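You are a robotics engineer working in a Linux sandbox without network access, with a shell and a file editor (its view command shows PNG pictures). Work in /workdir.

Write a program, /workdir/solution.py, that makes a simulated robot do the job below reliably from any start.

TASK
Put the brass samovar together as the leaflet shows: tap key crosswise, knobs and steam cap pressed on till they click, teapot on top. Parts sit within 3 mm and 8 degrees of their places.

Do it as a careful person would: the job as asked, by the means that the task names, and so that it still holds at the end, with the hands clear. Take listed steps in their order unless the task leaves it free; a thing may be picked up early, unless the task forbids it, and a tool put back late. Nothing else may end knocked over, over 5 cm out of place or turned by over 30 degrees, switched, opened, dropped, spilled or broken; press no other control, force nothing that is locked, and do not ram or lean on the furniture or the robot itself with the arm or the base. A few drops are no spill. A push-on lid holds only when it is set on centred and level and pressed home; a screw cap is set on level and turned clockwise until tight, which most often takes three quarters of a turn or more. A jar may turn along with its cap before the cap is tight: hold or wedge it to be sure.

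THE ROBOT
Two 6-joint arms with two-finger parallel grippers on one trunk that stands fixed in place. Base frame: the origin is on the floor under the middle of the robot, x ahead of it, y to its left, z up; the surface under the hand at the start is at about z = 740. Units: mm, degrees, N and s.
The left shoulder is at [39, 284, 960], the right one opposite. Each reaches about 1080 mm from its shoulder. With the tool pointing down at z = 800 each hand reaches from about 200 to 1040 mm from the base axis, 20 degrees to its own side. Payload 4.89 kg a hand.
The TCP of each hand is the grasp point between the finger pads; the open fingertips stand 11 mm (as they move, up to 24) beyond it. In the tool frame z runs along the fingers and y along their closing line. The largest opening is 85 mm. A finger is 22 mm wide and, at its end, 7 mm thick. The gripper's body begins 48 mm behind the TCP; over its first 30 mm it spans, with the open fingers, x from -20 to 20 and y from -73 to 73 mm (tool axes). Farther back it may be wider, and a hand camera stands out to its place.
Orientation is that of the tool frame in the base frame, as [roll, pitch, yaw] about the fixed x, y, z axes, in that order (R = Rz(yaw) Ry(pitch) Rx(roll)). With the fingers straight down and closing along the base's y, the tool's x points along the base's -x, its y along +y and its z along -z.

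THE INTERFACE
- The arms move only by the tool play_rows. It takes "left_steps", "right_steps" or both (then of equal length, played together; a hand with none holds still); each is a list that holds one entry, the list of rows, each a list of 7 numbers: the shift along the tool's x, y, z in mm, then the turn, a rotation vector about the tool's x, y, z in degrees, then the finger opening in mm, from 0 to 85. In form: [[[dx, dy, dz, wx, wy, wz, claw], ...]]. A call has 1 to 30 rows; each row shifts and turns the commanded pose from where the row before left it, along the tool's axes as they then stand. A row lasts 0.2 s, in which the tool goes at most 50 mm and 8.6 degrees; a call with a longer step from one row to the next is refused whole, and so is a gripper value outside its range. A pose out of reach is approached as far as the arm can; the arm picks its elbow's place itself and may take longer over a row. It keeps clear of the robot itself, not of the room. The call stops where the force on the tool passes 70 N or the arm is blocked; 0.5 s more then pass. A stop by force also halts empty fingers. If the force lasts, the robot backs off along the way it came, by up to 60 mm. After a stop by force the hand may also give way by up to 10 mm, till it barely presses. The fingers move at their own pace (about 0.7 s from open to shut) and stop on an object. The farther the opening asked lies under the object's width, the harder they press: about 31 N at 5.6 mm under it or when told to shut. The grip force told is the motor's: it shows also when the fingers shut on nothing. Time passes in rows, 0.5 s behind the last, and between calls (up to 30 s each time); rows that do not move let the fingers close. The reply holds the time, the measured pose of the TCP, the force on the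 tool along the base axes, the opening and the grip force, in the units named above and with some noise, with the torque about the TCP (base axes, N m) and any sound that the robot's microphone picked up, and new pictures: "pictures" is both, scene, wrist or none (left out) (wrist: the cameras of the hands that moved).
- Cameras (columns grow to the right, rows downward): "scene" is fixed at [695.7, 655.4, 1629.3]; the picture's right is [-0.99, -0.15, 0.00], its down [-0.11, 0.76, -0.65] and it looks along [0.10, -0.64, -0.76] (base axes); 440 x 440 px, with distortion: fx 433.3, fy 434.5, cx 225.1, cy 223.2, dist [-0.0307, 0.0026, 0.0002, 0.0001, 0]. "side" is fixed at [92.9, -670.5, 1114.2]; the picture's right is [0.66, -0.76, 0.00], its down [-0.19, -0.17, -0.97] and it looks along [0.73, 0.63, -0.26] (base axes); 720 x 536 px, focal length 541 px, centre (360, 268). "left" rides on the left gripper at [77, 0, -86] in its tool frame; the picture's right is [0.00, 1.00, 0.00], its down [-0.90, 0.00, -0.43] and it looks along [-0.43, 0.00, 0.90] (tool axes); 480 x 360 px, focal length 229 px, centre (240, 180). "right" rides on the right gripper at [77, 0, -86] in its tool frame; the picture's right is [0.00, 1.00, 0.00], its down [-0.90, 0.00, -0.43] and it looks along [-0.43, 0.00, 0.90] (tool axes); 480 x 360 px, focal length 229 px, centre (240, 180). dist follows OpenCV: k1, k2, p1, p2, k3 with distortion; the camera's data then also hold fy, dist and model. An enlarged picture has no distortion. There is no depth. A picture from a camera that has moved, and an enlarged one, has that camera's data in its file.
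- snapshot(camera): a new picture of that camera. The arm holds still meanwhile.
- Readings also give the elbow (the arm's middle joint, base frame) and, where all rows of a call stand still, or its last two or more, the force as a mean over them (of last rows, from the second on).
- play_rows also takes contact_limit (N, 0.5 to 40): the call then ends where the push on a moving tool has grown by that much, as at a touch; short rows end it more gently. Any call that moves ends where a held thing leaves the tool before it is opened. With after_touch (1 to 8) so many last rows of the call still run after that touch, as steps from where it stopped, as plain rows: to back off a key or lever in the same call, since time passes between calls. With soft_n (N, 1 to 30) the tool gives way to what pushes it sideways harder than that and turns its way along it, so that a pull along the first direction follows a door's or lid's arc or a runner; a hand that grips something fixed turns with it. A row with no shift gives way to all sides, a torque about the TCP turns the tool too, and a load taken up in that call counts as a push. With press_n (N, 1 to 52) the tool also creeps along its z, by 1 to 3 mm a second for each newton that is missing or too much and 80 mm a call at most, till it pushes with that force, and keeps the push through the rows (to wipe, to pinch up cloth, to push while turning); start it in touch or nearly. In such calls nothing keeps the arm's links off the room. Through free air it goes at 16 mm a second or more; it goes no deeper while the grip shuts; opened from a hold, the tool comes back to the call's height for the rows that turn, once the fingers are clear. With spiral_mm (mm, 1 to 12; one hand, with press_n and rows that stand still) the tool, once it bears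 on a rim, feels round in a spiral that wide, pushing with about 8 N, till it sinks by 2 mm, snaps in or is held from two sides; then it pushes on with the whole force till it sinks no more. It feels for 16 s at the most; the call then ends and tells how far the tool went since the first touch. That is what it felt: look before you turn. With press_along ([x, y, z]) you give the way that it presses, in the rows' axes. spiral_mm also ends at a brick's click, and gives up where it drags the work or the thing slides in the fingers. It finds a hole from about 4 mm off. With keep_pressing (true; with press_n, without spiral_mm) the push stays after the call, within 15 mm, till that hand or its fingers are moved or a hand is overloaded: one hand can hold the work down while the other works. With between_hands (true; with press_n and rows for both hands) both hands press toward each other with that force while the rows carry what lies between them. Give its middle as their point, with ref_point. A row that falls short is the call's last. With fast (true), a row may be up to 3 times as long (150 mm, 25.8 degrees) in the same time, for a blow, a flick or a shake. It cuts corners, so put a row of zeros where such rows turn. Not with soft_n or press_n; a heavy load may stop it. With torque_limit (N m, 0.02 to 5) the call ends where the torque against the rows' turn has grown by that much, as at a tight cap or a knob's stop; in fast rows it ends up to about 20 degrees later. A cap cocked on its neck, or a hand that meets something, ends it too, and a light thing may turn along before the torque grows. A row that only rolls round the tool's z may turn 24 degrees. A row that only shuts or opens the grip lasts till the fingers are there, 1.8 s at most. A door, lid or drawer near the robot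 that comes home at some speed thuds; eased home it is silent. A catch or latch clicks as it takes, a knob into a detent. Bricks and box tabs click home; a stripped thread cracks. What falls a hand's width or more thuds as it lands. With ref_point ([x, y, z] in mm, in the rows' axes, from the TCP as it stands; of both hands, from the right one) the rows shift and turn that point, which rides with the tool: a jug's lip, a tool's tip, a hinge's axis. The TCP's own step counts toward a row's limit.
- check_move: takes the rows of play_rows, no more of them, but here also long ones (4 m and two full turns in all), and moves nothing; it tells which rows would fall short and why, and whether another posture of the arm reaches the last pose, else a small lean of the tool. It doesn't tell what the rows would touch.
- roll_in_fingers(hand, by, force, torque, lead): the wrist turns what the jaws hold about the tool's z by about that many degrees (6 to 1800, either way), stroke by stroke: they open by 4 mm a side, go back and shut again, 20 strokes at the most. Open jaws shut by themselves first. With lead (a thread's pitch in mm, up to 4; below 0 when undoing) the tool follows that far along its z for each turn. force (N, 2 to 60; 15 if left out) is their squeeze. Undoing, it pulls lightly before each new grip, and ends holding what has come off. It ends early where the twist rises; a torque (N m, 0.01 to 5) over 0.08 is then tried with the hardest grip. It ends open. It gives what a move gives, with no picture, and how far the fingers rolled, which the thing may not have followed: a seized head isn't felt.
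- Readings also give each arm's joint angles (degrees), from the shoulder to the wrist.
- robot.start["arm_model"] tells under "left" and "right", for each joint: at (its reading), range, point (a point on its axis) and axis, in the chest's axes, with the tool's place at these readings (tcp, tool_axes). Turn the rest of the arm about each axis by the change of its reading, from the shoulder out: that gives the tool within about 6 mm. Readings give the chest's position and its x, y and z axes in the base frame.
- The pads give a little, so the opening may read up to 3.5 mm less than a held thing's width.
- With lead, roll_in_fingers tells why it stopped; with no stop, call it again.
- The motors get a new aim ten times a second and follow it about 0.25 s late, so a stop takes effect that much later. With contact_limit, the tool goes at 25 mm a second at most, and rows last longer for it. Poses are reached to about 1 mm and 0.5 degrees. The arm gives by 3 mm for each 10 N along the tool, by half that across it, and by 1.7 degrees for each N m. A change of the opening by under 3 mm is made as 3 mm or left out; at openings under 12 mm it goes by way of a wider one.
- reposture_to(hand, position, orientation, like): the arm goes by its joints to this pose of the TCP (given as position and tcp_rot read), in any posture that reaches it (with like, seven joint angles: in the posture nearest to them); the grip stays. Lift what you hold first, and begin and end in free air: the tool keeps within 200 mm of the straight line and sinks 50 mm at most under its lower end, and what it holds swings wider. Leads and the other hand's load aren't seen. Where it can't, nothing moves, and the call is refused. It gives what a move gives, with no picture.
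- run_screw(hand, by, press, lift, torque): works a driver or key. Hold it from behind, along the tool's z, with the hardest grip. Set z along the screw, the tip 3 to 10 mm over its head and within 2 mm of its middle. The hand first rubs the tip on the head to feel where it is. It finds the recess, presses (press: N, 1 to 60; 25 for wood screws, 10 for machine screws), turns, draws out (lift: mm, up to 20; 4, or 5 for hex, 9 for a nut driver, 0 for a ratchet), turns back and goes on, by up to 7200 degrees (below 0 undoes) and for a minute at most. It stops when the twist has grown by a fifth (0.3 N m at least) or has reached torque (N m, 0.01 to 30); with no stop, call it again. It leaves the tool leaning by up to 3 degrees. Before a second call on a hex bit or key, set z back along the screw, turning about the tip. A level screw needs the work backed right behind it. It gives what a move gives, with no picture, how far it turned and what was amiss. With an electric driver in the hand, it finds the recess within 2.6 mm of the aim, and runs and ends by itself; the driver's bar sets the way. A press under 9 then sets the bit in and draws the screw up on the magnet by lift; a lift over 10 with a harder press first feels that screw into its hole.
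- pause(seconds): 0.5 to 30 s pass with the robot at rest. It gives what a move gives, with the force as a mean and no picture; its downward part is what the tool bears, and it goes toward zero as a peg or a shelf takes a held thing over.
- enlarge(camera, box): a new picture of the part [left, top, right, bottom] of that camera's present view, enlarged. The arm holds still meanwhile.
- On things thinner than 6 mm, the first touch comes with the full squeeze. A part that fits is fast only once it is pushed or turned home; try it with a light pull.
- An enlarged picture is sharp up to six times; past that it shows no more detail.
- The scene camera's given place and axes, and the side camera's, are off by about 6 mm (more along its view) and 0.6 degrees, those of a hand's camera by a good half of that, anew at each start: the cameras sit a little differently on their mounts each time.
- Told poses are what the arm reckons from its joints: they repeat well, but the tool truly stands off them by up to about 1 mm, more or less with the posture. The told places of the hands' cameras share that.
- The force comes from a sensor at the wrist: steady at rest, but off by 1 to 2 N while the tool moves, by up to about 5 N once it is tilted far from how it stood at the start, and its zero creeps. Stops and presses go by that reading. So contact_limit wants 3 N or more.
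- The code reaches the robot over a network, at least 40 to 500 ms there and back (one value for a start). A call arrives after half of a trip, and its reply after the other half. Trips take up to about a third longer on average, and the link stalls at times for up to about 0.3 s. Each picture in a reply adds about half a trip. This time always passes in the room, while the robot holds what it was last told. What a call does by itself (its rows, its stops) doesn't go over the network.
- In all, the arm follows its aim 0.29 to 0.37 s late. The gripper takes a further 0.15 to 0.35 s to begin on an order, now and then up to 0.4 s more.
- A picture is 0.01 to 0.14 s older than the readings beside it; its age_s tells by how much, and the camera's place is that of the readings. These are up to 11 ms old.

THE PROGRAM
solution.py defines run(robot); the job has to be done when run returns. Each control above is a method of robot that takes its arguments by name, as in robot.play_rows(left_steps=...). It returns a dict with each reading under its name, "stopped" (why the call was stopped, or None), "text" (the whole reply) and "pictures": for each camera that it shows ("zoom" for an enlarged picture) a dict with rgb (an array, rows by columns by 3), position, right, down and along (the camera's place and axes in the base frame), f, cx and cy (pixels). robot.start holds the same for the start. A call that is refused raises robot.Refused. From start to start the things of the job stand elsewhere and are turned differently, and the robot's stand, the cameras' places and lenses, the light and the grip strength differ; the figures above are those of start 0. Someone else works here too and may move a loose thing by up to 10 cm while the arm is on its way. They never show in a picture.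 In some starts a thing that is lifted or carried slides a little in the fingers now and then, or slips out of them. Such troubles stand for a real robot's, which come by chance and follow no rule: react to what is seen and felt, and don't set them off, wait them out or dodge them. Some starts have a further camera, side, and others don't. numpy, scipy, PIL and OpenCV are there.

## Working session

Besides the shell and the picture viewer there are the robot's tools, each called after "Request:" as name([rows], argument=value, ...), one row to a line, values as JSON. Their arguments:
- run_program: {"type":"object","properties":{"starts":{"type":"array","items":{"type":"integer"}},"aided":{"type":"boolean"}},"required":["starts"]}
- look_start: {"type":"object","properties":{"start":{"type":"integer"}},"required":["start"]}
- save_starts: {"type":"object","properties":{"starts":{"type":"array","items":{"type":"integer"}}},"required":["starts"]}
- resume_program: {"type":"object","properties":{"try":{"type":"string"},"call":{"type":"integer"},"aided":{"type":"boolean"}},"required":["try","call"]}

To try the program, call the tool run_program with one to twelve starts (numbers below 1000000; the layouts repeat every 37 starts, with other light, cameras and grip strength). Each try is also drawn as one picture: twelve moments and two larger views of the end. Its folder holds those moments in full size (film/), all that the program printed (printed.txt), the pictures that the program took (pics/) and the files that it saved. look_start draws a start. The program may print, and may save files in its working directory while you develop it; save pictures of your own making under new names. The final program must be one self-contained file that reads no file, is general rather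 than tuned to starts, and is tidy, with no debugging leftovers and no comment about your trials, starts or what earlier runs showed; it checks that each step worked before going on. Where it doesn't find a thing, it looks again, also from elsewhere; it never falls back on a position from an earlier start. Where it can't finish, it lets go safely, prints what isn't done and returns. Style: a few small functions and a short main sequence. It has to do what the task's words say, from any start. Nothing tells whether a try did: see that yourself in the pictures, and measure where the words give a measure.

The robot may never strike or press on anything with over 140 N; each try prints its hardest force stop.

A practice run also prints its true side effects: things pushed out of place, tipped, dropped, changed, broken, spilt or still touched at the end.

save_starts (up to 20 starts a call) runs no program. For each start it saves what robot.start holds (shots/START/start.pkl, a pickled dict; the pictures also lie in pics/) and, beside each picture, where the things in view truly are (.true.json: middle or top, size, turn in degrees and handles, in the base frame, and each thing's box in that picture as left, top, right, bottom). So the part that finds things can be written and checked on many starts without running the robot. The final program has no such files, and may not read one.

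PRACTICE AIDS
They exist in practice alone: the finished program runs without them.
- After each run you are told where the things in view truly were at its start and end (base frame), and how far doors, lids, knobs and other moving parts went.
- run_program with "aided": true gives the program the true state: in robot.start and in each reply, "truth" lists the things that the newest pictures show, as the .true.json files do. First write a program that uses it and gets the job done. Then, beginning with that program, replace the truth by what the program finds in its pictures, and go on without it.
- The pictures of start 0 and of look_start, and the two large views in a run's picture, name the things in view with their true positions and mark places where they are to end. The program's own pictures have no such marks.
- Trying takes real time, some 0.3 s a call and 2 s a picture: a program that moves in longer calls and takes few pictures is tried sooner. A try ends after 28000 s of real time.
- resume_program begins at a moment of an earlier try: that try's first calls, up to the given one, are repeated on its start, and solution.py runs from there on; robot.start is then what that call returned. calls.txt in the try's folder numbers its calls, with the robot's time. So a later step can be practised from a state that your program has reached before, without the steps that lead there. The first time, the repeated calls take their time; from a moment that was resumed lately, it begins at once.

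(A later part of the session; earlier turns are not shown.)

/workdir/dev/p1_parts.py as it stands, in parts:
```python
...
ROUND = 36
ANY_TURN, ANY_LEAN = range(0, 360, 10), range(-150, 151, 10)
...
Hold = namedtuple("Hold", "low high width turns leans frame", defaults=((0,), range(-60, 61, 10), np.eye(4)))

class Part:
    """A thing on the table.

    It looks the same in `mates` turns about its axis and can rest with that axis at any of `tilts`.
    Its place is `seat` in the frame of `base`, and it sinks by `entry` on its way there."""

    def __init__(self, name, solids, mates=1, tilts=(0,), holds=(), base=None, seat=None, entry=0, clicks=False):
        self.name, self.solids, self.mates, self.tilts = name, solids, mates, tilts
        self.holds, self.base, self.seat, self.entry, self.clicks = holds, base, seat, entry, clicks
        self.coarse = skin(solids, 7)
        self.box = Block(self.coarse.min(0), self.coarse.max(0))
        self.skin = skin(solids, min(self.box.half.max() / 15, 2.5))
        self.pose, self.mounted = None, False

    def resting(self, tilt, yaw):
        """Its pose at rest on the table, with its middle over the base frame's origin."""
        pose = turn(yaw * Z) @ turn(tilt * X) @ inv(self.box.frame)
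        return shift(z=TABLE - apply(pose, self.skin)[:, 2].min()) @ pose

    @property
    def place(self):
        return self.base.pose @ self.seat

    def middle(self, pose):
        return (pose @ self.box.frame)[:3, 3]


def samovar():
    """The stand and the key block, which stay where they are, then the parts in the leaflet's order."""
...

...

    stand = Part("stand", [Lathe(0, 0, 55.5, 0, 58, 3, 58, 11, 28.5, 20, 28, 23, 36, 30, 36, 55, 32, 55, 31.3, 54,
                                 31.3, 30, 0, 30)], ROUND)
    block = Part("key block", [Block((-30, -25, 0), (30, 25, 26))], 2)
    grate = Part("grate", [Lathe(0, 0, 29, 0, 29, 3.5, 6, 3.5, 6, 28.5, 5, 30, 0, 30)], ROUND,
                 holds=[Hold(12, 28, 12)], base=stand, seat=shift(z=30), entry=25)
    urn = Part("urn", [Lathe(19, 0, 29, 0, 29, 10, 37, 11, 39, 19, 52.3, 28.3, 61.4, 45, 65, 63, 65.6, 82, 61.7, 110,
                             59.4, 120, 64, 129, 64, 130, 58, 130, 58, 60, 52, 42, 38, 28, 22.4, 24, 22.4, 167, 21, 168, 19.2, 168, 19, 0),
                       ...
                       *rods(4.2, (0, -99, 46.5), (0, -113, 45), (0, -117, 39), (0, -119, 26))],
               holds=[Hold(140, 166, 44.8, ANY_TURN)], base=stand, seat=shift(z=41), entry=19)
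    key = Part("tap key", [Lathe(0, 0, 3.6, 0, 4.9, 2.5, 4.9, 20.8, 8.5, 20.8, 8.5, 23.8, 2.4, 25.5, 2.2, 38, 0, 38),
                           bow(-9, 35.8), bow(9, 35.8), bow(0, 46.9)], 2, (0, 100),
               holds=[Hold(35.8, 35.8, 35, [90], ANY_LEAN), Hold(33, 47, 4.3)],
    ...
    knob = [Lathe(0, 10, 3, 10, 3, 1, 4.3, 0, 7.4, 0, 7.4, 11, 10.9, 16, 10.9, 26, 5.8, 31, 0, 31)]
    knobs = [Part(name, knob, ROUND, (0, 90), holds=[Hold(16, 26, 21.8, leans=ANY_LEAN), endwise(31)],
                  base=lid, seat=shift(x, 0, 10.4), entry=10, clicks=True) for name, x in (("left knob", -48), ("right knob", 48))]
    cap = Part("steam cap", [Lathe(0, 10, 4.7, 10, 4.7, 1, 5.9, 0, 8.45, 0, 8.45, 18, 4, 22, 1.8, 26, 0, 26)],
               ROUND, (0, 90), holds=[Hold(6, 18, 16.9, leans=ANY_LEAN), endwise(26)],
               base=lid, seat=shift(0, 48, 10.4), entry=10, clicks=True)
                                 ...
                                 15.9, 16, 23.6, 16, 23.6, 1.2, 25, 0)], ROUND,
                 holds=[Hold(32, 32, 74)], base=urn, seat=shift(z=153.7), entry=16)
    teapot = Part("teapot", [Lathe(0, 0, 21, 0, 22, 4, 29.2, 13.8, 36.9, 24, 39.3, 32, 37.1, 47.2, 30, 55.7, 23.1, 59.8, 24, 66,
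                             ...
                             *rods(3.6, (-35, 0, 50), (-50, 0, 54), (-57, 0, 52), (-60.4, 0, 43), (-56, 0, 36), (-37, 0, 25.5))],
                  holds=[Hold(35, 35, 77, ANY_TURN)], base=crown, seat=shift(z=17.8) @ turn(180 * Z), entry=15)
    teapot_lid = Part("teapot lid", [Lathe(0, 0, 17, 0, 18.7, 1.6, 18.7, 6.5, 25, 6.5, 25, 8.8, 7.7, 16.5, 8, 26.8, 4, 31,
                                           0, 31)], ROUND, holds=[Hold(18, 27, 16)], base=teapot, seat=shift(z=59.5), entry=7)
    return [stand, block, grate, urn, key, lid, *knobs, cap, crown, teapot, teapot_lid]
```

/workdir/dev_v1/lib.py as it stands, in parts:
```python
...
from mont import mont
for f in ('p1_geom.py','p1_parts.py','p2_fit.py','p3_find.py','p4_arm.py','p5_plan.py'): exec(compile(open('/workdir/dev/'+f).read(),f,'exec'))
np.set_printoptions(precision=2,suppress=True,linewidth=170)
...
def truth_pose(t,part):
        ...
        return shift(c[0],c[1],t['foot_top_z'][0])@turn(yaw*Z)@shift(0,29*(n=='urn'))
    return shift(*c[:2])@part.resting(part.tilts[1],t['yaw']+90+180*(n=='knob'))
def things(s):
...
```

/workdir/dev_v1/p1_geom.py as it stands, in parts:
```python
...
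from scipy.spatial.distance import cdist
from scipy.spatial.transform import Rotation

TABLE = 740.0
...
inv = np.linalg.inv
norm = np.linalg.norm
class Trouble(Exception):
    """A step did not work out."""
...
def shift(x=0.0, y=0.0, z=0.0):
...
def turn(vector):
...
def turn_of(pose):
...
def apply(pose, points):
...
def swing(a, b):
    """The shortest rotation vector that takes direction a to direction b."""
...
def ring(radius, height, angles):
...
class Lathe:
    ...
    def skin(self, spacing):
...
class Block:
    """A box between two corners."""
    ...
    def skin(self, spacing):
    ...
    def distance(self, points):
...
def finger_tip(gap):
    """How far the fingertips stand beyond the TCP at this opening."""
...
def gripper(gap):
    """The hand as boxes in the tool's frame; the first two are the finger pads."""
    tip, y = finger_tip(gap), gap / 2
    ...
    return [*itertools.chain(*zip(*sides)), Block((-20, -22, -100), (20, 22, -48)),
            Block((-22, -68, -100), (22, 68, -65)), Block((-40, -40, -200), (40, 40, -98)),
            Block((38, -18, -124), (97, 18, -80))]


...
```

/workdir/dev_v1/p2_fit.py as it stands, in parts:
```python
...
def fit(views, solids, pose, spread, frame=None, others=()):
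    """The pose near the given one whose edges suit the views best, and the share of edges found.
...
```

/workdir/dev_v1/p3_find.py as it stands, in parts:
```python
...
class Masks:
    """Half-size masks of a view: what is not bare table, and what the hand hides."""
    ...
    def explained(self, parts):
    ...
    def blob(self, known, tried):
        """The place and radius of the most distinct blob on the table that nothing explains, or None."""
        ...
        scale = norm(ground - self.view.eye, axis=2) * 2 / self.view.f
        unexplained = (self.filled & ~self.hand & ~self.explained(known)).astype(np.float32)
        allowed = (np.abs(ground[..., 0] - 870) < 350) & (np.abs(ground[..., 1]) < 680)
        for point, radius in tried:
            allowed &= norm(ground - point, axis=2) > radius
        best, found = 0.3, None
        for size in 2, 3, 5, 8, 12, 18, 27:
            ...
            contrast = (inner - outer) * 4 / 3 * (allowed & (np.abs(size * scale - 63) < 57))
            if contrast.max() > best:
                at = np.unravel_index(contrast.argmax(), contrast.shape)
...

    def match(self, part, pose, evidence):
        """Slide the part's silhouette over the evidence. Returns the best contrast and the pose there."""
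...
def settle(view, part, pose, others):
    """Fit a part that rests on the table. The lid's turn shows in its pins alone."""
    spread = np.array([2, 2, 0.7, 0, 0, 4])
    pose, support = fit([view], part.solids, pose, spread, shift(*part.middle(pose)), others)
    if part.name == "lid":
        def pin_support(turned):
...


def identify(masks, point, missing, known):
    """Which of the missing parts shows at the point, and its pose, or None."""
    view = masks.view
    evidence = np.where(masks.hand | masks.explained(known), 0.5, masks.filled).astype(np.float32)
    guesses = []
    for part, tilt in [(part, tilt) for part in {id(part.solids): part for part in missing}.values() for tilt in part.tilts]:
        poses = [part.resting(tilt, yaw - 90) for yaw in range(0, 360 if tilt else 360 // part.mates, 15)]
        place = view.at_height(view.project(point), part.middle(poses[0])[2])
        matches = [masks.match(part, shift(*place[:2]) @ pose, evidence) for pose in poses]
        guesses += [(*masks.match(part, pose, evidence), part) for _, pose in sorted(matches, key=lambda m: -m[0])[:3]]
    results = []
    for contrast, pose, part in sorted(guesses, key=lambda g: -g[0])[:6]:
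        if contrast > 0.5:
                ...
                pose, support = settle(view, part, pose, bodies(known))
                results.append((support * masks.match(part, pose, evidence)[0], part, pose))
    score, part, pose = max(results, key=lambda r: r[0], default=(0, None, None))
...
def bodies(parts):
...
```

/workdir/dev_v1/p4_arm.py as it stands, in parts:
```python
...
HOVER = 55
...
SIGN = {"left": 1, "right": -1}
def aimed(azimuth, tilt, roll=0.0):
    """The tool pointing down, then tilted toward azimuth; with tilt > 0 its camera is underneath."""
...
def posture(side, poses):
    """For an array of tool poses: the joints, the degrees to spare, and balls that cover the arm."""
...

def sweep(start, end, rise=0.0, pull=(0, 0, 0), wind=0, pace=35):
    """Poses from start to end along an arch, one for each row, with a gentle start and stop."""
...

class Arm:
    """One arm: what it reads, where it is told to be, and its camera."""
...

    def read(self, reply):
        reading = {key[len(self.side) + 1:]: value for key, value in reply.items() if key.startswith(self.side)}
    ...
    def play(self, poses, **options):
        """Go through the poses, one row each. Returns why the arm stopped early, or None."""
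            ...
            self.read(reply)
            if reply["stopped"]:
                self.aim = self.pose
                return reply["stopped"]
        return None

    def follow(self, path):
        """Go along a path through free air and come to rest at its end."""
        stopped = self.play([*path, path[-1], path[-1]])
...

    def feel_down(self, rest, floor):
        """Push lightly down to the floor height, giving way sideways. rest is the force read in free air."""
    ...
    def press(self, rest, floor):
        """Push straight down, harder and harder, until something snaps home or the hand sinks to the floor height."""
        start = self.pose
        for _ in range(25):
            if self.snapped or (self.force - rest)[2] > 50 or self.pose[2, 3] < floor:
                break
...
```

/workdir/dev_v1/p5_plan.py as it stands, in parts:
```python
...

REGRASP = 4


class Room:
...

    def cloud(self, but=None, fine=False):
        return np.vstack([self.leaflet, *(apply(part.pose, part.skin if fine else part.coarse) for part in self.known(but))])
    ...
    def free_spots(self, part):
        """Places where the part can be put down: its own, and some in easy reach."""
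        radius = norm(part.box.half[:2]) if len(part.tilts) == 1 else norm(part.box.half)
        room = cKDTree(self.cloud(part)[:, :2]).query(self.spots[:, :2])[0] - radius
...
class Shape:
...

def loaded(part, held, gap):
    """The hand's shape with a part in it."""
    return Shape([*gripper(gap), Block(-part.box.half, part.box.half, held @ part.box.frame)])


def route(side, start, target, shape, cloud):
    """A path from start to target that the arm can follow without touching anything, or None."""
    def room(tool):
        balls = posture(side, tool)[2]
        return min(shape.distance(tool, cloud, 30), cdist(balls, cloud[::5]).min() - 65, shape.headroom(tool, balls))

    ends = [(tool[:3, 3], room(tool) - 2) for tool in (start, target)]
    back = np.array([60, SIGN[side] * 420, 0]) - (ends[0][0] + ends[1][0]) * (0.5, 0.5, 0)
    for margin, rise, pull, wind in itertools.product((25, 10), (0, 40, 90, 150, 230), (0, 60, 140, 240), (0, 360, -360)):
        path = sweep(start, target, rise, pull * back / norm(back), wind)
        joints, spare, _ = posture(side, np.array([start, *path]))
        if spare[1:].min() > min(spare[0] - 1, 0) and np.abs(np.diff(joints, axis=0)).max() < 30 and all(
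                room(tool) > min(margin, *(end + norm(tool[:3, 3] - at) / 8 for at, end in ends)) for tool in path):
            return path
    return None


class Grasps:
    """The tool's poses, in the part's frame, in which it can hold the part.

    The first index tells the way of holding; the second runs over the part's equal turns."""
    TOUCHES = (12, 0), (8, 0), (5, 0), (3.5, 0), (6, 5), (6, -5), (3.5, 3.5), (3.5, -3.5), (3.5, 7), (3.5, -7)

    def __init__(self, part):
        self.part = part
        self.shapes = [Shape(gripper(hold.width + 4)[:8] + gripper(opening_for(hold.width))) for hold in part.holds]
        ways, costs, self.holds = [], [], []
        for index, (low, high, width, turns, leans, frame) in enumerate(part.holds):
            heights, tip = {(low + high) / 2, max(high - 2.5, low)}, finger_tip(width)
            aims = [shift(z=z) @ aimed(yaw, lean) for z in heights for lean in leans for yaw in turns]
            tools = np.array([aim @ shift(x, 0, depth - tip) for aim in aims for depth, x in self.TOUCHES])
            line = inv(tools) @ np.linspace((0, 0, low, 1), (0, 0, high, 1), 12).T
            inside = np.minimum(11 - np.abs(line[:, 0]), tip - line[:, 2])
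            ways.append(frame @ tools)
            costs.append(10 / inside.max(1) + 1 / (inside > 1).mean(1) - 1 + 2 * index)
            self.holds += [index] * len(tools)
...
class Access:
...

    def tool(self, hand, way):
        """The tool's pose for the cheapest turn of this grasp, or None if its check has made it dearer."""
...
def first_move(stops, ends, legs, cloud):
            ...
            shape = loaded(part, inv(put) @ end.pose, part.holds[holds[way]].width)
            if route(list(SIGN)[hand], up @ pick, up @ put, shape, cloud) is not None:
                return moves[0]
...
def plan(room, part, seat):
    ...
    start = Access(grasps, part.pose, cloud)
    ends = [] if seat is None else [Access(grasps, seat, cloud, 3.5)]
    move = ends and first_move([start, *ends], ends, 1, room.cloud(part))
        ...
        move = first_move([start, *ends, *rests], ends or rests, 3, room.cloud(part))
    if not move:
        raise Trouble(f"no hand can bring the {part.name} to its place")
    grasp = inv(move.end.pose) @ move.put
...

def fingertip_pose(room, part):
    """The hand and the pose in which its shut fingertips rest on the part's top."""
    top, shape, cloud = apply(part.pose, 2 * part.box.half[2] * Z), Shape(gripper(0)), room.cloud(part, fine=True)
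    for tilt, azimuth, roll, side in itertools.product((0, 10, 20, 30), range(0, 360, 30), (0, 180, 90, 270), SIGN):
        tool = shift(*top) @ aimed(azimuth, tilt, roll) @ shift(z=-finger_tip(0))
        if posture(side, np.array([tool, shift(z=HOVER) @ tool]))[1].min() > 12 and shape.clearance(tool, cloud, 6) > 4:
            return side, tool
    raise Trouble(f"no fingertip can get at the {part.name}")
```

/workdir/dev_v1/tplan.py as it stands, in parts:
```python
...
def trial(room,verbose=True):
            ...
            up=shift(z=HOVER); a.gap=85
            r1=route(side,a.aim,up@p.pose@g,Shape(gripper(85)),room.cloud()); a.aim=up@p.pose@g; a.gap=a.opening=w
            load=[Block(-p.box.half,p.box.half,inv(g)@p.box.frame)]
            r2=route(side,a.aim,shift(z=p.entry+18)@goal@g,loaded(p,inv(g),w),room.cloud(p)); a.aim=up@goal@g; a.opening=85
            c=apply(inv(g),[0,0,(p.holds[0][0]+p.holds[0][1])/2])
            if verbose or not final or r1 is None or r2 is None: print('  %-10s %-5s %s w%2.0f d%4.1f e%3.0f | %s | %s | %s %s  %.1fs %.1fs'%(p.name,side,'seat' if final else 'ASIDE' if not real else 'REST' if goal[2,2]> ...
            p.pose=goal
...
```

```bash
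cd /workdir/dev && python - <<'E'
def sub(f,a,b):
    s=open(f).read(); assert s.count(a)==1,(f,a,s.count(a)); open(f,'w').write(s.replace(a,b))
def cut(f,a,b,new):
    s=open(f).read(); i=s.index(a); j=s.index(b,i) if b else len(s); open(f,'w').write(s[:i]+new+s[j:])
# ---- geom
sub('p1_geom.py','from scipy.spatial.transform import Rotation','from scipy.spatial.transform import Rotation, Slerp')
sub('p1_geom.py','''Block((-40, -40, -200), (40, 40, -98)),
            Block((38, -18, -124), (97, 18, -80))]''','''Block((-48, -40, -200), (40, 40, -98)),
            Block((-57, -22, -124), (-30, 22, -79)), Block((38, -18, -124), (97, 18, -80))]''')
sub('p1_geom.py','the first two are the finger pads."""','the fingers come first and the camera last."""')
# ---- parts
cut('p1_parts.py','class Part:','    @property\n    def place','''class Part:
    """A thing on the table.

    It looks the same in `mates` turns about its axis. It stands upright or `lies` at one of some
    attitudes, each a tilt of its axis and a roll about it; `falls` are those it takes only by mishap.
    Its place is `seat` in the frame of `base`, and it sinks by `entry` on its way there."""

    def __init__(self, name, solids, mates=1, lies=(), falls=(), holds=(), base=None, seat=None, entry=0, clicks=False):
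        self.name, self.solids, self.mates, self.lies, self.falls = name, solids, mates, lies, falls
        self.holds, self.base, self.seat, self.entry, self.clicks = holds, base, seat, entry, clicks
        self.coarse = skin(solids, 7)
        self.box = Block(self.coarse.min(0), self.coarse.max(0))
        self.skin = skin(solids, min(self.box.half.max() / 15, 2.5))
        self.pose, self.mounted, self.misses = None, False, []

    def resting(self, tilt, roll, step):
        """Its poses at rest on the table, turned step by step, with its middle over the origin."""
        pose = turn(tilt * X) @ turn(roll * Z) @ inv(self.box.frame)
        pose = shift(z=TABLE - apply(pose, self.skin)[:, 2].min()) @ pose
        return [turn((yaw - 90) * Z) @ pose for yaw in range(0, 360 if tilt % 180 else 360 // self.mates, step)]

    def leeway(self, pose):
        """For the part at rest: a frame, and how far the pose may be off along and about its axes."""
        frame = shift(*self.middle(pose)) @ turn(np.degrees(np.arctan2(-pose[0, 2], pose[1, 2])) * Z)
        lying = abs(pose[2, 2]) < 0.95
        return np.array([2.5, 2.5, 0.7, 0.9 * lying, 4 * lying, 3]), frame

''')
sub('p1_parts.py','''31.3, 30, 0, 30)], ROUND)''','''31.3, 30, 0, 30)], ROUND)''')
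sub('p1_parts.py','''ROUND,
                 holds=[Hold(12, 28, 12)], base=stand''','''ROUND,
                 falls=[(20, 0), (132, 0)], holds=[Hold(12, 28, 12), Hold(2, 2, 58, leans=ANY_LEAN)],
                 base=stand''')
sub('p1_parts.py','''               holds=[Hold(140, 166, 44.8''','''               falls=[(tilt, s * roll) for tilt, roll in ((88, 153), (61, 78), (62, 120), (116, 30)) for s in (-1, 1)],
               holds=[Hold(140, 166, 44.8''')
sub('p1_parts.py','2, (0, 100),','2, [(101, 0)],')
sub('p1_parts.py','ROUND, (0, 90), holds=[Hold(16, 26','ROUND, [(90, 0)], [(78, 0), (180, 0)], [Hold(16, 26')
sub('p1_parts.py','ROUND, (0, 90), holds=[Hold(6','ROUND, [(90, 0)], holds=[Hold(6')
sub('p1_parts.py','holds=[Hold(32, 32, 74)]','falls=[(74, 0), (180, 0)], holds=[Hold(32, 32, 74, leans=ANY_LEAN)]')
sub('p1_parts.py','holds=[Hold(35, 35, 77, ANY_TURN)], ','''falls=[(tilt, s * roll - 90) for tilt, roll in ((57, 39), (99, 63), (124, 69)) for s in (-1, 1)] + [(180, 0)],
                  holds=[Hold(65, 65, 47.6, ANY_TURN, range(-30, 31, 10)), Hold(33, 33, 78.6, (0, 180), ANY_LEAN)],
                  ''')
sub('p1_parts.py','ROUND, holds=[Hold(18, 27, 16)], ','''ROUND, falls=[(20, 0), (134, 0)],
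                      holds=[Hold(18, 27, 16), Hold(7.6, 7.6, 50, leans=ANY_LEAN)], ''')
# ---- find
cut('p3_find.py','        unexplained = (self.filled','        allowed = ','''        seen = ~self.hand & ~self.explained(known)
        layers = np.float32(np.dstack([self.filled & seen, seen]))
''')
cut('p3_find.py','        best, found = 0.3','            if contrast.max','''        best, found = 0.37, None
        for size in 2, 3, 5, 8, 12, 18, 27:
            inner, outer = (cv2.boxFilter(layers, -1, (2 * k + 1,) * 2, normalize=False, borderType=cv2.BORDER_CONSTANT)
                            for k in (size, 2 * size))
            core, rim = (sums[..., 0] / np.maximum(sums[..., 1], 3 * size ** 2) for sums in (inner, outer - inner))
            contrast = (core - rim) * (allowed & (np.abs(size * scale - 63) < 57))
''')
cut('p3_find.py','    spread = np.array([2, 2, 0.7','    if part.name == "lid"','''    spread, frame = part.leeway(pose)
    pose, support = fit([view], part.solids, pose, spread, frame, others)
''')
cut('p3_find.py','def identify','    view = masks','''def identify(masks, point, missing, known, fallen):
    """Which of the missing parts shows at the point, and its pose, or None. It may have fallen over, if so told."""
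''')
cut('p3_find.py','    for part, tilt in','        place = view','''    kinds = {id(part.solids): part for part in missing}.values()
    for part, attitude in [(part, way) for part in kinds for way in [(0, 0), *part.lies, *part.falls * fallen]]:
        poses = part.resting(*attitude, 15)
''')
sub('p3_find.py','''        guesses += [(*masks.match(part, pose, evidence), part) for''','''        doubt = 0.05 * (attitude in part.falls)
        guesses += [(*masks.match(part, pose, evidence), part, doubt) for''')
sub('p3_find.py','for contrast, pose, part in sorted(guesses, key=lambda g: -g[0])[:6]:','for contrast, pose, part, doubt in sorted(guesses, key=lambda g: -g[0])[:9]:')
sub('p3_find.py','evidence)[0], part, pose))','evidence)[0] - doubt, part, pose))')
# ---- arm
cut('p4_arm.py','def sweep(','class Arm','''def between(start, end, shares, wind):
    """Poses on the straight way from start to end; wind adds a whole turn about the vertical."""
    delta = end @ inv(start)
    quaternion = Rotation.from_matrix(delta[:3, :3]).as_quat(canonical=True)
    twist = np.degrees(2 * np.arctan2(quaternion[2], quaternion[3])) + wind
    lean = turn_of(turn(-twist * Z) @ delta)
    poses = np.array([turn(share * twist * Z) @ turn(share * lean) @ start for share in shares])
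    poses[:, :3, 3] = start[:3, 3] + np.outer(shares, (end - start)[:3, 3])
    return poses


def paced(way, pace):
    """One pose for each row along a way of poses, with a gentle start and stop."""
    places, turns = np.array(way)[:, :3, 3], Rotation.from_matrix(np.array(way)[:, :3, :3])
    effort = np.maximum(norm(np.diff(places, axis=0), axis=1) / pace, np.degrees((turns[1:] * turns[:-1].inv()).magnitude()) / 7)
    effort = np.append(0, np.cumsum(effort + 1e-6))
    speeds = np.ones(int(effort[-1] + 1.8))
    speeds[[0, -1]] = 0.6
    ticks = np.minimum(np.cumsum(speeds) / speeds.sum(), 1) * effort[-1]
    rows = np.array([shift(*(np.interp(tick, effort, axis) for axis in places.T)) for tick in ticks])
    rows[:, :3, :3] = Slerp(effort, turns)(ticks).as_matrix()
    return rows


''')
cut('p4_arm.py','            if reply["stopped"]:','    def feel_down','''            if stopped := reply["stopped"]:
                self.aim = self.pose
                if "left the tool" in stopped:
                    raise Trouble(f"the part slipped out of the {self.side} hand")
                return stopped
        return None

    def follow(self, path):
        """Go along a path through free air and come to rest at its end."""
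        stopped = self.play([*path, path[-1], path[-1]])
        error = inv(self.aim) @ self.pose
        if norm(error[:3, 3]) > 2 or norm(turn_of(error)) > 1.2:
            self.aim = self.pose
        if stopped:
            raise Trouble(f"the {self.side} arm {stopped}")

    def straight(self, pose):
        self.follow(paced([self.aim, pose], 25))

    def lower(self, pose, slow):
        """Go down to the pose, slowly over the last stretch. Returns whether a touch ended it."""
        pose = pose @ inv(self.pose) @ self.aim
        near = shift(z=min(slow, self.aim[2, 3] - pose[2, 3])) @ pose
        return self.play([*paced([self.aim, near], 5), *paced([near, pose], 1.6), pose, pose], contact_limit=4) is not None

''')
sub('p4_arm.py','''until something snaps home or the hand sinks to the floor height."""
        start = self.pose
        for _ in range(25):
            if self.snapped or (self.force - rest)[2] > 50 or self.pose[2, 3] < floor:''','''until something snaps, pushes sideways or gives way to the floor height."""
        start = self.pose
        for _ in range(25):
            push = self.force - rest
            if self.snapped or push[2] > 50 or norm(push[:2]) > 5 or self.pose[2, 3] < floor:''')
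# ---- plan
sub('p5_plan.py','radius = norm(part.box.half[:2]) if len(part.tilts) == 1 else norm(part.box.half)','radius = norm(part.box.half if part.lies else part.box.half[:2])')
cut('p5_plan.py','def loaded(','class Grasps','''def loaded(part, held, gap):
    """The hand's shape with a part in it, slab by slab."""
    slabs = np.array_split(part.skin[np.argsort(part.skin[:, 2])], 8)
    return Shape(gripper(gap) + [Block(slab.min(0), slab.max(0), held) for slab in slabs])


BENDS = [np.zeros(3), *(ring(size, 0, angle) for size in (70, 140, 230) for angle in np.radians([180, 120, 240, 60, 300, 0]))]


def routes(side, start, target, shape, cloud, rise):
    """Paths from start to target that the arm can follow without touching anything.

    They arch upward by rise; with a large negative one they keep as low as they can."""
    def room(tool):
        balls = posture(side, tool)[2]
        return min(shape.distance(tool, cloud, 30), cdist(balls, cloud[::5]).min() - 65, shape.headroom(tool, balls))

    def wanted(tool, margin, taper):
        """The room to keep: the margin, or less near a tight end."""
        return min(margin, *(spare + taper * norm((tool - end)[:2] * (100, 100, 100, 1)) for end, spare in ends))

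    def free_height(tool, margin, taper):
        while (lack := wanted(tool, margin, taper) - room(tool)) > 0 and tool[2, 3] < TABLE + 500:
            tool = shift(z=lack + 4) @ tool
        return tool[2, 3]

    ends, shares = [(tool, room(tool) - 2) for tool in (start, target)], np.linspace(0, 1, 25)
    for (margin, taper, arch), wind in itertools.product([(20, 9, rise), (10, 0.25, min(rise, 0))], (0, 360, -360)):
        for bend in BENDS:
            way = between(start, target, shares, wind)
            way[:, :3, 3] += np.outer(4 * shares * (1 - shares), bend + arch * Z)
            way[:, 2, 3] = np.maximum(way[:, 2, 3], TABLE)
            if np.abs(np.diff(posture(side, way)[0][:, 5])).max() > 180:
                continue
            heights = [free_height(tool, margin, taper) for tool in way]
            way[:, 2, 3] = (heights - 1.5 * np.maximum(cdist(way[:, :2, 3], way[:, :2, 3]) - 20, 0)).max(1)
            path = np.vstack([paced(leg, 35 if rise > 0 else 22) for leg in ([start, way[0]], way, [way[-1], target])])
            joints, spare, _ = posture(side, np.array([start, *path]))
            if spare[1:].min() > min(spare[0] - 1, 0) and np.abs(np.diff(joints, axis=0)).max() < 30 \\
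                    and all(room(tool) > wanted(tool, margin / 2, 0.1) for tool in path):
                yield path


''')
sub('p5_plan.py','''    def tool(self, hand, way):''','''    def shun(self, tool, extra, hands=slice(None)):
        """Make the grasps dearer that turn the tool much like this one."""
        alike = np.einsum("ij,wmij->wm", (inv(self.pose) @ tool)[:3, :3], self.grasps.tools[..., :3, :3]) > 2.9
        self.costs[hands][..., alike] += extra

    def tool(self, hand, way):''')
cut('p5_plan.py','            if route(list(SIGN)','    return None\n\n\ndef plan','''            if next(routes(list(SIGN)[hand], up @ pick, up @ put, shape, cloud, LOW), None) is not None:
                return moves[0]
            end.shun(put, np.inf, hand)
''')
sub('p5_plan.py','REGRASP = 4\n','REGRASP = 4\nLOW, HIGH = -3000, 100\n')
cut('p5_plan.py','    ends = [] if seat','    if not move:\n','''    for tool in part.misses:
        start.shun(tool, 4)
    ends = [] if seat is None else [Access(grasps, seat, cloud, 3.5)]
    move = ends and first_move([start, *ends], ends, 1, room.cloud(part))
    if not move or move.cost > 12:
        def rests(attitudes, spots):
            return [Access(grasps, shift(*spot[:2]) @ pose, cloud) for spot in spots
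                    for attitude in attitudes for pose in part.resting(*attitude, 30)]
        spots = room.free_spots(part)
        usual = rests([(0, 0), *part.lies], spots)
        others = rests(part.falls, spots[:3]) if part.pose[2, 2] < -0.5 else []
        move = first_move([start, *ends, *usual, *others], ends or usual, 3, room.cloud(part))
''')
cut('p5_plan.py','def fingertip_pose',None,'''def fingertip_pose(room, part):
    """A hand, and its pose relative to the part's top, that sets the lowest edge of the shut fingertips on that top."""
    top, shape, cloud = shift(*part.top), Shape(gripper(0)), room.cloud(part, fine=True)
    for azimuth, side in itertools.product((0, -20, 20, -40, 40), sorted(SIGN, key=lambda side: -SIGN[side] * part.top[1])):
        touch = aimed(azimuth, 20) @ shift(-11, 0, -finger_tip(0))
        spare = posture(side, np.array([top @ touch, shift(z=HOVER) @ top @ touch]))[1]
        if spare.min() > 10 and shape.clearance(top @ touch, cloud, 6) > 4:
            return side, touch
    raise Trouble(f"no fingertip can get at the {part.name}")
''')
sub('p1_parts.py','''    def middle(self, pose):''','''    @property
    def top(self):
        return apply(self.pose, 2 * self.box.half[2] * Z)

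    def middle(self, pose):''')
E
cat > p6_job.py <<'E'


# ---------------------------------------------------------------- the job

UP = shift(z=HOVER)

# Where the left hand looks from (x, y, z, azimuth, tilt); the right hand mirrors it.
SURVEY = [(690, 340, 1090, 0, 15), (690, 90, 1090, 0, 15)]
LOOKOUTS = [(860, 240, 1060, 0, 15), (800, 330, 1060, -55, 10), (760, 60, 1060, 55, 10), (650, 240, 1000, 0, 0)]

# How far a pose may be off, along and about x, y and z.
IN_SEAT = np.array([1, 1, 0.5, 0, 0, 1])
ASKEW = np.array([1, 1, 1, 1, 1, 1])
IN_HAND = np.array([1, 0.5, 1, 0.7, 2, 0.7])


class Fitter:
    """Both arms and what they know of the room."""

    def __init__(self, robot):
        self.room = Room()
        self.arms = {side: Arm(robot, side) for side in SIGN}

    def go(self, arm, target, load=None):
        """Move the arm through free air, by way of its home if need be. A load is carried low over bare table."""
        shape = load or Shape(gripper(arm.gap) + gripper(arm.opening))

        def risk(path):
            off_table = np.maximum(cdist(path[:, :2, 3], self.room.spots[:, :2]).min(1) - 15, 0)
            return np.sum(shape.headroom(path, posture(arm.side, path)[2]) + 4 * off_table)

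        def best(start, end):
            found = routes(arm.side, start, end, shape, self.room.cloud(), LOW if load else HIGH)
            return min(itertools.islice(found, 13), key=risk, default=None) if load else next(found, None)

        for stops in [arm.aim, target], [arm.aim, arm.home, target]:
            paths = [best(*pair) for pair in itertools.pairwise(stops)]
            if all(path is not None for path in paths):
                return arm.follow(np.vstack(paths))
        raise Trouble(f"the {arm.side} arm finds no free path")

    def travel(self, arm, target):
        """Send the other arm home, then move this one."""
        for other in self.arms.values():
            if other is not arm and other.away:
                self.go(other, other.home)
        self.go(arm, target)

    def scan(self, arm):
        """Take a picture and look closely at whatever in it could be a missing part."""
        room, masks, tried = self.room, Masks(arm.snapshot(), arm.green), []
        while room.missing() and len(tried) < 14 and (blob := masks.blob(room.known(), tried)):
            tried.append(blob)
            close = Masks(arm.zoom([blob[0]], 1.3 * blob[1] + 25), arm.green)
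            if found := identify(close, blob[0], room.missing(), room.known(), fallen=len(room.spots) > 0):
                found[0].pose = found[1]
        return masks

    def scans(self):
        """Scan from place after place, beginning with the arm that is at work."""
        arms = sorted(self.arms.values(), key=lambda arm: not arm.away)
        for stations, arm in itertools.product((SURVEY, LOOKOUTS), arms):
            for x, y, z, azimuth, tilt in stations:
                arm.opening = 85
                self.travel(arm, shift(x, SIGN[arm.side] * y, z) @ aimed(SIGN[arm.side] * azimuth, tilt))
                yield self.scan(arm)

    def search(self, *parts):
        """Look until these parts are found."""
        scans = self.scans()
        while lost := [part.name for part in parts if part.pose is None]:
            if next(scans, None) is None:
                raise Trouble(f"the {lost[0]} is nowhere to be seen")

    def prepare(self):
        """Calibrate both cameras, find the parts and map the table."""
        for arm in self.arms.values():
            self.go(arm, arm.home)
            arm.calibrate()
        survey = []
        for masks in self.scans():
            survey.append(masks)
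            if len(survey) >= 2 * len(SURVEY) and not self.room.missing():
                break
        self.room.chart(survey)
        self.room.sort_knobs()

    def measure(self, arm, part, pose, spread, frame=None, others=()):
        """Fit the part near the pose in an enlarged picture, with wider and wider searches."""
        view = arm.zoom(apply(pose, part.coarse), 8)
        others = [*bodies(self.room.known(part)), *others]
        frame = shift(*part.middle(pose)) if frame is None else frame
        best, found = 0.39, None
        for width in 1, 3, 6:
            seen, support = fit([view], part.solids, pose, spread * np.where(spread < 1, 1, width), frame, others)
            if support > best + 0.06:
                best, found = support, seen
        if found is None:
            raise Trouble(f"the {part.name} is not where it should be")
        return found

    def pick(self, arm, part, grasp, width):
        """Go to the part, look at it again and shut the fingers on it. Returns its pose in the hand."""
        arm.opening = opening_for(width)
        self.travel(arm, UP @ part.pose @ grasp)
        planned, part.pose = part.pose, None
        part.pose = self.measure(arm, part, planned, *part.leeway(planned) if part.on_table(planned) else [ASKEW])
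        tool = part.pose @ grasp
        if (np.abs(tool - planned @ grasp)[:3] > (0.1, 0.1, 0.1, 12)).any() \
                or Shape(gripper(arm.gap)).clearance(tool, self.room.cloud(part, fine=True), 3) < 2:
            raise Trouble(f"the {part.name} has moved")
        arm.straight(UP @ tool)
        touched = arm.lower(tool, 4)
        held, part.pose = inv(arm.pose) @ part.pose, None
        if not touched:
            arm.grip(0)
        if touched or abs(arm.gap - width) > 3.5:
            part.misses.append(tool)
            arm.let_go(opening_for(width))
            raise Trouble(f"the fingers missed the {part.name}")
        return held

    def find_seat(self, arm, part, carried):
        """Measure the base that the carried part is bound for. Returns the part's place on it."""
        try:
            seen = self.measure(arm, part.base, part.base.pose, IN_SEAT, others=[(part.solids, carried)])
        except OutOfSight:
            return part.place
        except Trouble:
            if part.base.base is None:
                part.base.pose = None
            raise
        self.room.move_samovar(part.base, seen)
        return seen @ part.seat

    def put(self, arm, part, held, goal):
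        """Carry the held part to the goal on the table, or without a goal to its seat, and set it down."""
        entry, clicks = (part.entry, part.clicks) if goal is None else (0, False)
        above = shift(z=entry + 18)
        self.go(arm, above @ (part.place if goal is None else goal) @ inv(held), loaded(part, held, arm.gap))
        for _ in range(4):
            spread = IN_HAND + np.append(np.zeros(3), 2 * held[:3, 2] ** 2)
            carried = self.measure(arm, part, arm.pose @ held, spread, arm.pose @ shift(z=finger_tip(arm.gap) - 8))
            target = self.find_seat(arm, part, carried) if goal is None else goal
            held = inv(arm.pose) @ carried
            tool = target @ inv(held)
            arm.straight(shift(z=entry + 7) @ tool)
            rest, level, arm.snapped = arm.force, tool[2, 3] + 1.3 * clicks, False
            arm.lower(shift(z=-8) @ tool, 99)
            if arm.pose[2, 3] > level + 1.5:
                arm.feel_down(rest, level + 0.5)
            if arm.pose[2, 3] < level + 2.5 and arm.gap > 2:
                break
            arm.straight(above @ tool)
        else:
            raise Trouble(f"the {part.name} does not go down into its place")
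        if clicks:
            arm.press(rest, level - 4)
        arm.let_go(opening_for(arm.gap))
        part.pose, part.mounted = target, clicks and arm.snapped

    def put_back(self, arm, part, held, origin):
        """After a failed move: if the part is still in the hand, set it down where it was taken from."""
        width = arm.gap
        arm.grip(0)
        with suppress(Trouble):
            if arm.gap > 2:
                self.go(arm, origin, loaded(part, held, arm.gap))
        with suppress(Trouble):
            if arm.gap > 2:
                arm.lower(shift(z=TABLE - arm.aim[2, 3]) @ arm.aim, 0)
        arm.let_go(opening_for(width))

    def press_home(self, part):
        """Press on the middle of the part's top with the edge of the shut fingertips until it clicks."""
        side, touch = fingertip_pose(self.room, part)
        arm = self.arms[side]
        arm.opening, arm.snapped = 0, False
        self.travel(arm, UP @ shift(*part.top) @ touch)
        for offset in 0, -0.7, 0.7:
            part.pose = self.measure(arm, part, part.pose, IN_SEAT)
            tool = shift(*part.top + offset * X) @ touch
            arm.straight(shift(z=7) @ tool)
            rest = arm.force
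            arm.lower(shift(z=-4) @ tool, 99)
            arm.press(rest, arm.pose[2, 3] - 3)
            arm.straight(UP @ tool)
            if arm.snapped:
                part.mounted = True
                return
        raise Trouble(f"the {part.name} does not click")

    def check(self, arm, part):
        """Look whether the part that has just been let go sits in its place, and see to its click."""
        seen = self.measure(arm, part, part.pose, ASKEW)
        error = inv(part.pose) @ seen
        if norm(error[:3, 3]) > 2.5 + part.clicks or norm(turn_of(error)) > 5:
            part.pose = seen
            raise Trouble(f"the {part.name} does not sit right")
        part.pose = shift(z=part.place[2, 3] + 1.3 * part.clicks - seen[2, 3]) @ seen @ turn(swing(Z, seen[2, :3]))
        if part.clicks:
            self.press_home(part)
        else:
            part.mounted = True

    def move(self, part, seat):
        """Plan and make one move of the part: into the seat or on the way to it, or without a seat aside."""
        side, grasp, width, goal = plan(self.room, part, seat)
        arm = self.arms[side]
        held = self.pick(arm, part, grasp, width)
        origin = shift(z=20 if part.on_table(arm.pose @ held) else HOVER) @ arm.aim
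        try:
            arm.straight(origin)
            self.put(arm, part, held, None if goal is seat else goal)
        except Trouble:
            self.put_back(arm, part, held, origin)
            raise
        if goal is seat and not part.mounted:
            self.check(arm, part)

    def set_aside(self, part, urn):
        """Move the part to a free spot if the urn, once in its place, would be in the way of taking it."""
        for _ in range(3):
            with suppress(Trouble):
                self.search(part, urn.base)
                if hemmed_in(self.room, part, urn):
                    self.move(part, None)
                return

    def mount(self, part):
        """Move the part, looking and planning anew after any trouble, until it sits in its place."""
        why = "it keeps ending up elsewhere"
        for _ in range(10):
            self.search(part, part.base)
            toppled = part.name == "urn" and part.pose[2, 2] < 0.9
            try:
                self.move(part, None if toppled else part.place)
            except Trouble as trouble:
                why = trouble
            if part.mounted:
                return
        raise Trouble(f"gave up on the {part.name}: {why}")

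    def withdraw(self):
        for arm in self.arms.values():
            with suppress(Trouble):
                self.go(arm, arm.home)


def run(robot):
    fitter = Fitter(robot)
    _, _, grate, urn, *later = fitter.room.parts
    try:
        fitter.prepare()
        fitter.mount(grate)
        for part in later:
            fitter.set_aside(part, urn)
        for part in urn, *later:
            fitter.mount(part)
    except (Trouble, robot.Refused) as trouble:
        undone = ", ".join(part.name for part in (grate, urn, *later) if not part.mounted)
        print(f"Stopped, because {trouble}. Not in place: {undone}.")
    fitter.withdraw()
E
python - <<'E'
def sub(f,a,b):
    s=open(f).read(); assert s.count(a)==1,(f,a,s.count(a)); open(f,'w').write(s.replace(a,b))
sub('p1_parts.py','''    def middle(self, pose):''','''    def on_table(self, pose):
        return apply(pose, self.coarse)[:, 2].min() < TABLE + 10

    def middle(self, pose):''')
sub('p4_arm.py','''    def read(self, reply):''','''    @property
    def away(self):
        return norm(self.aim - self.home) > 5

    def read(self, reply):''')
sub('p5_plan.py','''    def cloud(self,''','''    def move_samovar(self, base, seen):
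        """Take note of where one of the assembled parts was seen; the others go along with it."""
        slide = shift(*(seen - base.pose)[:2, 3])
        for part in self.known(base):
            if part.mounted or part is self.parts[0]:
                part.pose = slide @ part.pose
        base.pose = shift(z=base.pose[2, 3] - seen[2, 3]) @ seen

    def cloud(self,''')
sub('lib.py',"return shift(*c[:2])@part.resting(part.tilts[1],t['yaw']+90+180*(n=='knob'))","return shift(*c[:2])@turn((t['yaw']+180+180*(n=='knob'))*Z)@part.resting(*part.lies[0],360)[0]")
s=open('tplan.py').read()
s=s.replace("r1=route(side,a.aim,up@p.pose@g,Shape(gripper(85)),room.cloud())","r1=next(routes(side,a.aim,up@p.pose@g,Shape(gripper(85)),room.cloud(),HIGH),None)")
s=s.replace("r2=route(side,a.aim,shift(z=p.entry+18)@goal@g,loaded(p,inv(g),w),room.cloud(p));","sh=loaded(p,inv(g),w); hr=lambda q: sh.headroom(q,posture(side,q)[2]); r2=min(itertools.islice(routes(side,shift(z=20)@p.pose@g,shift(z=p.entry*final+18)@goal@g,sh,room.cloud(p),LOW),13),key=lambda q:hr(q).sum(),default=None);")
s=s.replace("r2 if r2 is None else len(r2),","r2 if r2 is None else ''.join(str(min(9,int(h/20))) for h in hr(r2)),")
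open('tplan.py','w').write(s)
E
OMP_NUM_THREADS=1 python tplan.py 0 1
```

```text
0 [870. -50.]
  grate      right seat w12 d 8.0 e  0 | az  37 tilt 10 q6  -14 sp 37 | az  20 tilt 10 q6   -4 sp 44 | 24 122333333333  0.2s 0.5s
  tap key    left  ASIDE w35 d12.0 e  0 | az -32 tilt 20 q6  -18 sp 24 | az  -0 tilt 20 q6    5 sp 60 | 25 111111111111110  0.3s 0.6s
  urn        left  seat w45 d12.0 e  0 | az -97 tilt 20 q6 -104 sp 35 | az  -0 tilt 20 q6   23 sp 29 | 21 11111111111112334444443  0.2s 0.5s
  tap key    left  seat w35 d12.0 e -0 | az  -0 tilt 10 q6    5 sp 59 | az   0 tilt 10 q6   25 sp 49 | 15 11111111112344566665  0.1s 0.8s
  lid        right seat w57 d 8.1 e -1 | az  90 tilt 10 q6   90 sp 26 | az -20 tilt 10 q6 -143 sp 30 | 22 100112222222222222222222223456788999999999  1.2s 4.0s
  left knob  right LIE  w22 d 4.8 e  6 | az  52 tilt 30 q6  -45 sp 53 | az  90 tilt 30 q6  -92 sp 45 | 25 1111111111110  5.0s 0.6s
  left knob  left  seat w22 d 4.4 e -3 | az -90 tilt 40 q6  121 sp 39 | az -50 tilt 50 q6  -28 sp 46 | 25 00111122111111112334567899999  0.2s 1.4s
  right knob right seat w22 d 4.8 e -3 | az-176 tilt 30 q6   -2 sp 44 | az  50 tilt 60 q6  -30 sp 34 | 18 111111111234567899999  0.2s 0.8s
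  steam cap  right REST w17 d 0.5 e -5 | az -43 tilt 60 q6 -106 sp 14 | az  50 tilt 30 q6  -23 sp 55 | 27 111111111111111111111100  5.6s 0.5s
  steam cap  right seat w17 d 4.7 e  1 | az  60 tilt 20 q6  -33 sp 54 | az  20 tilt 20 q6   -5 sp 36 | 11 111112334445567889999999  0.2s 1.4s
  crown      right seat w74 d12.0 e  0 | az  38 tilt 10 q6  -46 sp 61 | az  20 tilt 10 q6   -4 sp 31 | 17 1111111111111111112345677899999999  0.1s 1.1s
  teapot     right seat w48 d 3.5 e  4 | az -30 tilt 20 q6   24 sp 48 | az  30 tilt 20 q6  -15 sp 41 | 17 1111111234567889999999999  0.2s 1.2s
  teapot lid right seat w16 d 3.5 e  7 | az  47 tilt 30 q6   -7 sp 31 | az  20 tilt 30 q6   -4 sp 52 | 18 11111111111111111112345678899999999999  0.2s 1.3s
1 [870. -50.]
  grate      right seat w12 d 8.0 e  0 | az  39 tilt 10 q6  -19 sp 53 | az  20 tilt 10 q6   -4 sp 44 | 22 1112333333333  0.2s 0.5s
  left knob  right ASIDE w31 d 6.0 e -5 | az  37 tilt 30 q6  161 sp  9 | az  90 tilt  0 q6  105 sp 60 | 28 001111111111111111111100  2.1s 0.6s
  right knob right ASIDE w22 d 6.0 e  2 | az-172 tilt  0 q6  -82 sp 54 | az 120 tilt  0 q6  -11 sp 60 | 36 11111111111110  1.6s 0.3s
  urn        left  REST w45 d12.0 e -0 | az -10 tilt 20 q6   -3 sp 26 | az -70 tilt 20 q6  -92 sp 48 | 22 11111111111111111100  1.1s 0.3s
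  urn        left  seat w45 d12.0 e  0 | az  80 tilt 20 q6   69 sp 54 | az -40 tilt 20 q6  -19 sp 34 | 31 011111111111111111233333444433  0.2s 0.4s
   FAIL no hand can bring the tap key to its place [719.22 188.86 752.88] [ 0.03  0.98 -0.19] [870. -50. 781.]
  lid        right seat w57 d 8.1 e  1 | az  25 tilt 10 q6  -21 sp 51 | az  30 tilt 10 q6  -15 sp 35 | 20 11123344567889999999999  1.0s 4.4s
  left knob  left  seat w22 d 6.0 e  5 | az   0 tilt 50 q6   29 sp 39 | az -70 tilt 40 q6  126 sp 41 | 24 1111221111111112345678999999  0.2s 1.3s
  right knob right seat w22 d 6.0 e  5 | az  30 tilt 50 q6  -10 sp 36 | az  60 tilt 40 q6  130 sp 42 | 20 0111111111111111112344567899999  0.2s 1.2s
  steam cap  right LIE  w17 d 5.0 e  3 | az -22 tilt  0 q6  -57 sp 56 | az-120 tilt  0 q6   39 sp 55 | 38 111111111111111110  5.0s 0.5s
  steam cap  right REST w17 d 0.5 e -5 | az 150 tilt 60 q6   16 sp 36 | az  30 tilt 30 q6  -32 sp 57 | 18 111111111111111111110  5.0s 0.5s
  steam cap  right seat w17 d 4.7 e  1 | az  20 tilt 20 q6  -21 sp 56 | az  20 tilt 20 q6   -5 sp 36 | 11 111111111234566788999999  0.2s 1.3s
  crown      right seat w74 d12.0 e  0 | az-109 tilt 10 q6  109 sp 58 | az  20 tilt 10 q6   -4 sp 31 | 24 11111111123456788999999999  0.1s 1.2s
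  teapot     right seat w48 d 3.5 e  4 | az -61 tilt 20 q6   51 sp 57 | az  30 tilt 20 q6  -15 sp 41 | 19 111111111111233456789999999999  0.2s 1.0s
  teapot lid right seat w16 d 3.5 e  0 | az  48 tilt 20 q6   -4 sp 25 | az  20 tilt 20 q6   -4 sp 40 | 20 11111111111111222345678999999999999  0.2s 1.1s
```

```bash
cd /workdir/dev && cat > /tmp/kf.py <<'E'
import sys; sys.path.insert(0,'/workdir/dev')
from tplan import *
room=layout(1); P={p.name:p for p in room.parts}
print([t for t in things(1) if t['name']=='tap key'])
k=P['tap key']; print(k.pose)
for n in 'grate','urn': P[n].pose=P[n].place
for yaw in range(0,360,45):
    k.pose=shift(720,216)@turn(yaw*Z)@k.resting(101,0,360)[0]
    g=Grasps(k); a=Access(g,k.pose,room.cloud(k,True)); m=shared_grasp(a,a); t=time.time()
    try: r=plan(room,k,k.place); r=(r[0],r[2],r[3][:3,3],r[3][2,2],describe(r[0],k.pose@r[1]),describe(r[0],r[3]@r[1]))
    except Trouble as e: r=e
    print(yaw,k.pose[:3,2],m.cost,r,'%.1f'%(time.time()-t))
E
OMP_NUM_THREADS=1 python /tmp/kf.py
```

```text
[{'name': 'tap key', 'centre': [720.0, 216.0, 748.0], 'size': [35.0, 17.0, 56.0], 'yaw': 88.0, 'tilt': 99, 'foot_top_z': [732.0, 764.0], 'box': [216, 195, 232, 220]}]
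[[ -1.     0.01   0.03 719.22]
 [  0.03   0.19   0.98 188.86]
 [  0.     0.98  -0.19 752.88]
 [  0.     0.     0.     1.  ]]
0 [-0.98 -0.   -0.19] 5.540561846324376 no hand can bring the tap key to its place 0.3
45 [-0.69 -0.69 -0.19] 5.535045555659703 no hand can bring the tap key to its place 0.3
90 [ 0.   -0.98 -0.19] 5.526264360972814 no hand can bring the tap key to its place 0.3
135 [ 0.69 -0.69 -0.19] 5.519391945430211 no hand can bring the tap key to its place 0.3
180 [ 0.98 -0.   -0.19] 5.518288782664708 no hand can bring the tap key to its place 0.3
225 [ 0.69  0.69 -0.19] 5.523568085261754 no hand can bring the tap key to its place 0.3
270 [ 0.    0.98 -0.19] 5.532302311488561 no hand can bring the tap key to its place 0.3
315 [-0.69  0.69 -0.19] 5.539411476680211 no hand can bring the tap key to its place 0.3
```

```bash
cd /workdir/dev && cat >> /tmp/kf.py <<'E'
print(len(room.free_spots(k)), k.place)
e=Access(g,k.place,room.cloud(k,True),3.5); print(np.isfinite(e.costs).sum(), shared_grasp(e,e).cost)
m=shared_grasp(a,e); print(m.cost)
E
sed -i 's/range(0,360,45)/range(0,45,45)/' /tmp/kf.py; OMP_NUM_THREADS=1 python /tmp/kf.py | tail -7; grep -n "def cheapest_chain" -A 32 p5_plan.py | tail -20
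```

```text
0 [-0.98 -0.   -0.19] 5.540561846324376 no hand can bring the tap key to its place 0.3
8 [[  0.    1.    0.  779.7]
 [ -1.    0.    0.  -50. ]
 [  0.    0.    1.  821.3]
 [  0.    0.    0.    1. ]]
1069 1.7319327917965976
inf
239-
240-def first_move(stops, ends, legs, cloud):
241-    """The first move of the cheapest chain that can be carried out, or None."""
242-    part, holds, up = stops[0].grasps.part, stops[0].grasps.holds, shift(z=HOVER)
243-    while np.isfinite((found := cheapest_chain(stops, ends, legs))[1]):
244-        moves = [shared_grasp(*pair) for pair in itertools.pairwise(found[0])]
245-        if sum(move.cost + REGRASP for move in moves) < found[1] + 0.5:
246-            _, hand, way, pick, put, end = moves[0]
247-            shape = loaded(part, inv(put) @ end.pose, part.holds[holds[way]].width)
248-            if next(routes(list(SIGN)[hand], up @ pick, up @ put, shape, cloud, LOW), None) is not None:
249-                return moves[0]
250-            end.shun(put, np.inf, hand)
251-    return None
252-
253-
254-def plan(room, part, seat):
255-    """The part's next move toward the seat; without a seat, to anywhere clear of the samovar.
256-
257-    Returns the hand, the grasp, its width, and the part's pose after the move."""
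258-    grasps, cloud = Grasps(part), room.cloud(part, fine=True)
```

```bash
cd /workdir/dev && cat >> /tmp/kf.py <<'E'
def show(acc,label):
    W=np.nonzero(np.isfinite(acc.costs.min(-1)).any(0))[0]; out=set()
    for w in W:
        T=g.tools[w,0]; lean=round(np.degrees(np.arctan2(T[:3,2]@np.cross(Z,T[:3,1]),-T[2,2])))
        if g.fits(w): out.add((g.holds[w],lean))
    print(label,sorted(out))
a=Access(g,k.pose,room.cloud(k,True)); show(a,'lying'); show(e,'seat'); show(Access(g,shift(750,100)@k.resting(0,0,360)[0],room.cloud(k,True)),'upright')
E
OMP_NUM_THREADS=1 python /tmp/kf.py | tail -3
```

```text
lying [(0, -100), (0, -90), (0, -80), (0, 80), (0, 90), (0, 100), (0, 110), (0, 120)]
seat [(0, -80), (0, -70), (0, -60), (0, -50), (0, -40), (0, -30), (0, -20), (0, -10), (0, 0), (0, 10), (0, 20), (0, 30), (0, 40), (0, 50), (0, 60), (0, 70), (1, -60), (1, -50), (1, -40), (1, -30), (1, -20), (1, -10), (1, 0), (1, 10), (1, 20), (1, 30), (1, 40), (1, 50), (1, 60)]
upright [(0, -60), (0, -50), (0, -40), (0, -30), (0, -20), (0, -10), (0, 0), (0, 10), (0, 20), (0, 30), (0, 40), (0, 50), (0, 60), (1, -60), (1, -50), (1, -40), (1, -30), (1, -20), (1, -10), (1, 0), (1, 10), (1, 20), (1, 30), (1, 40), (1, 50), (1, 60)]
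```

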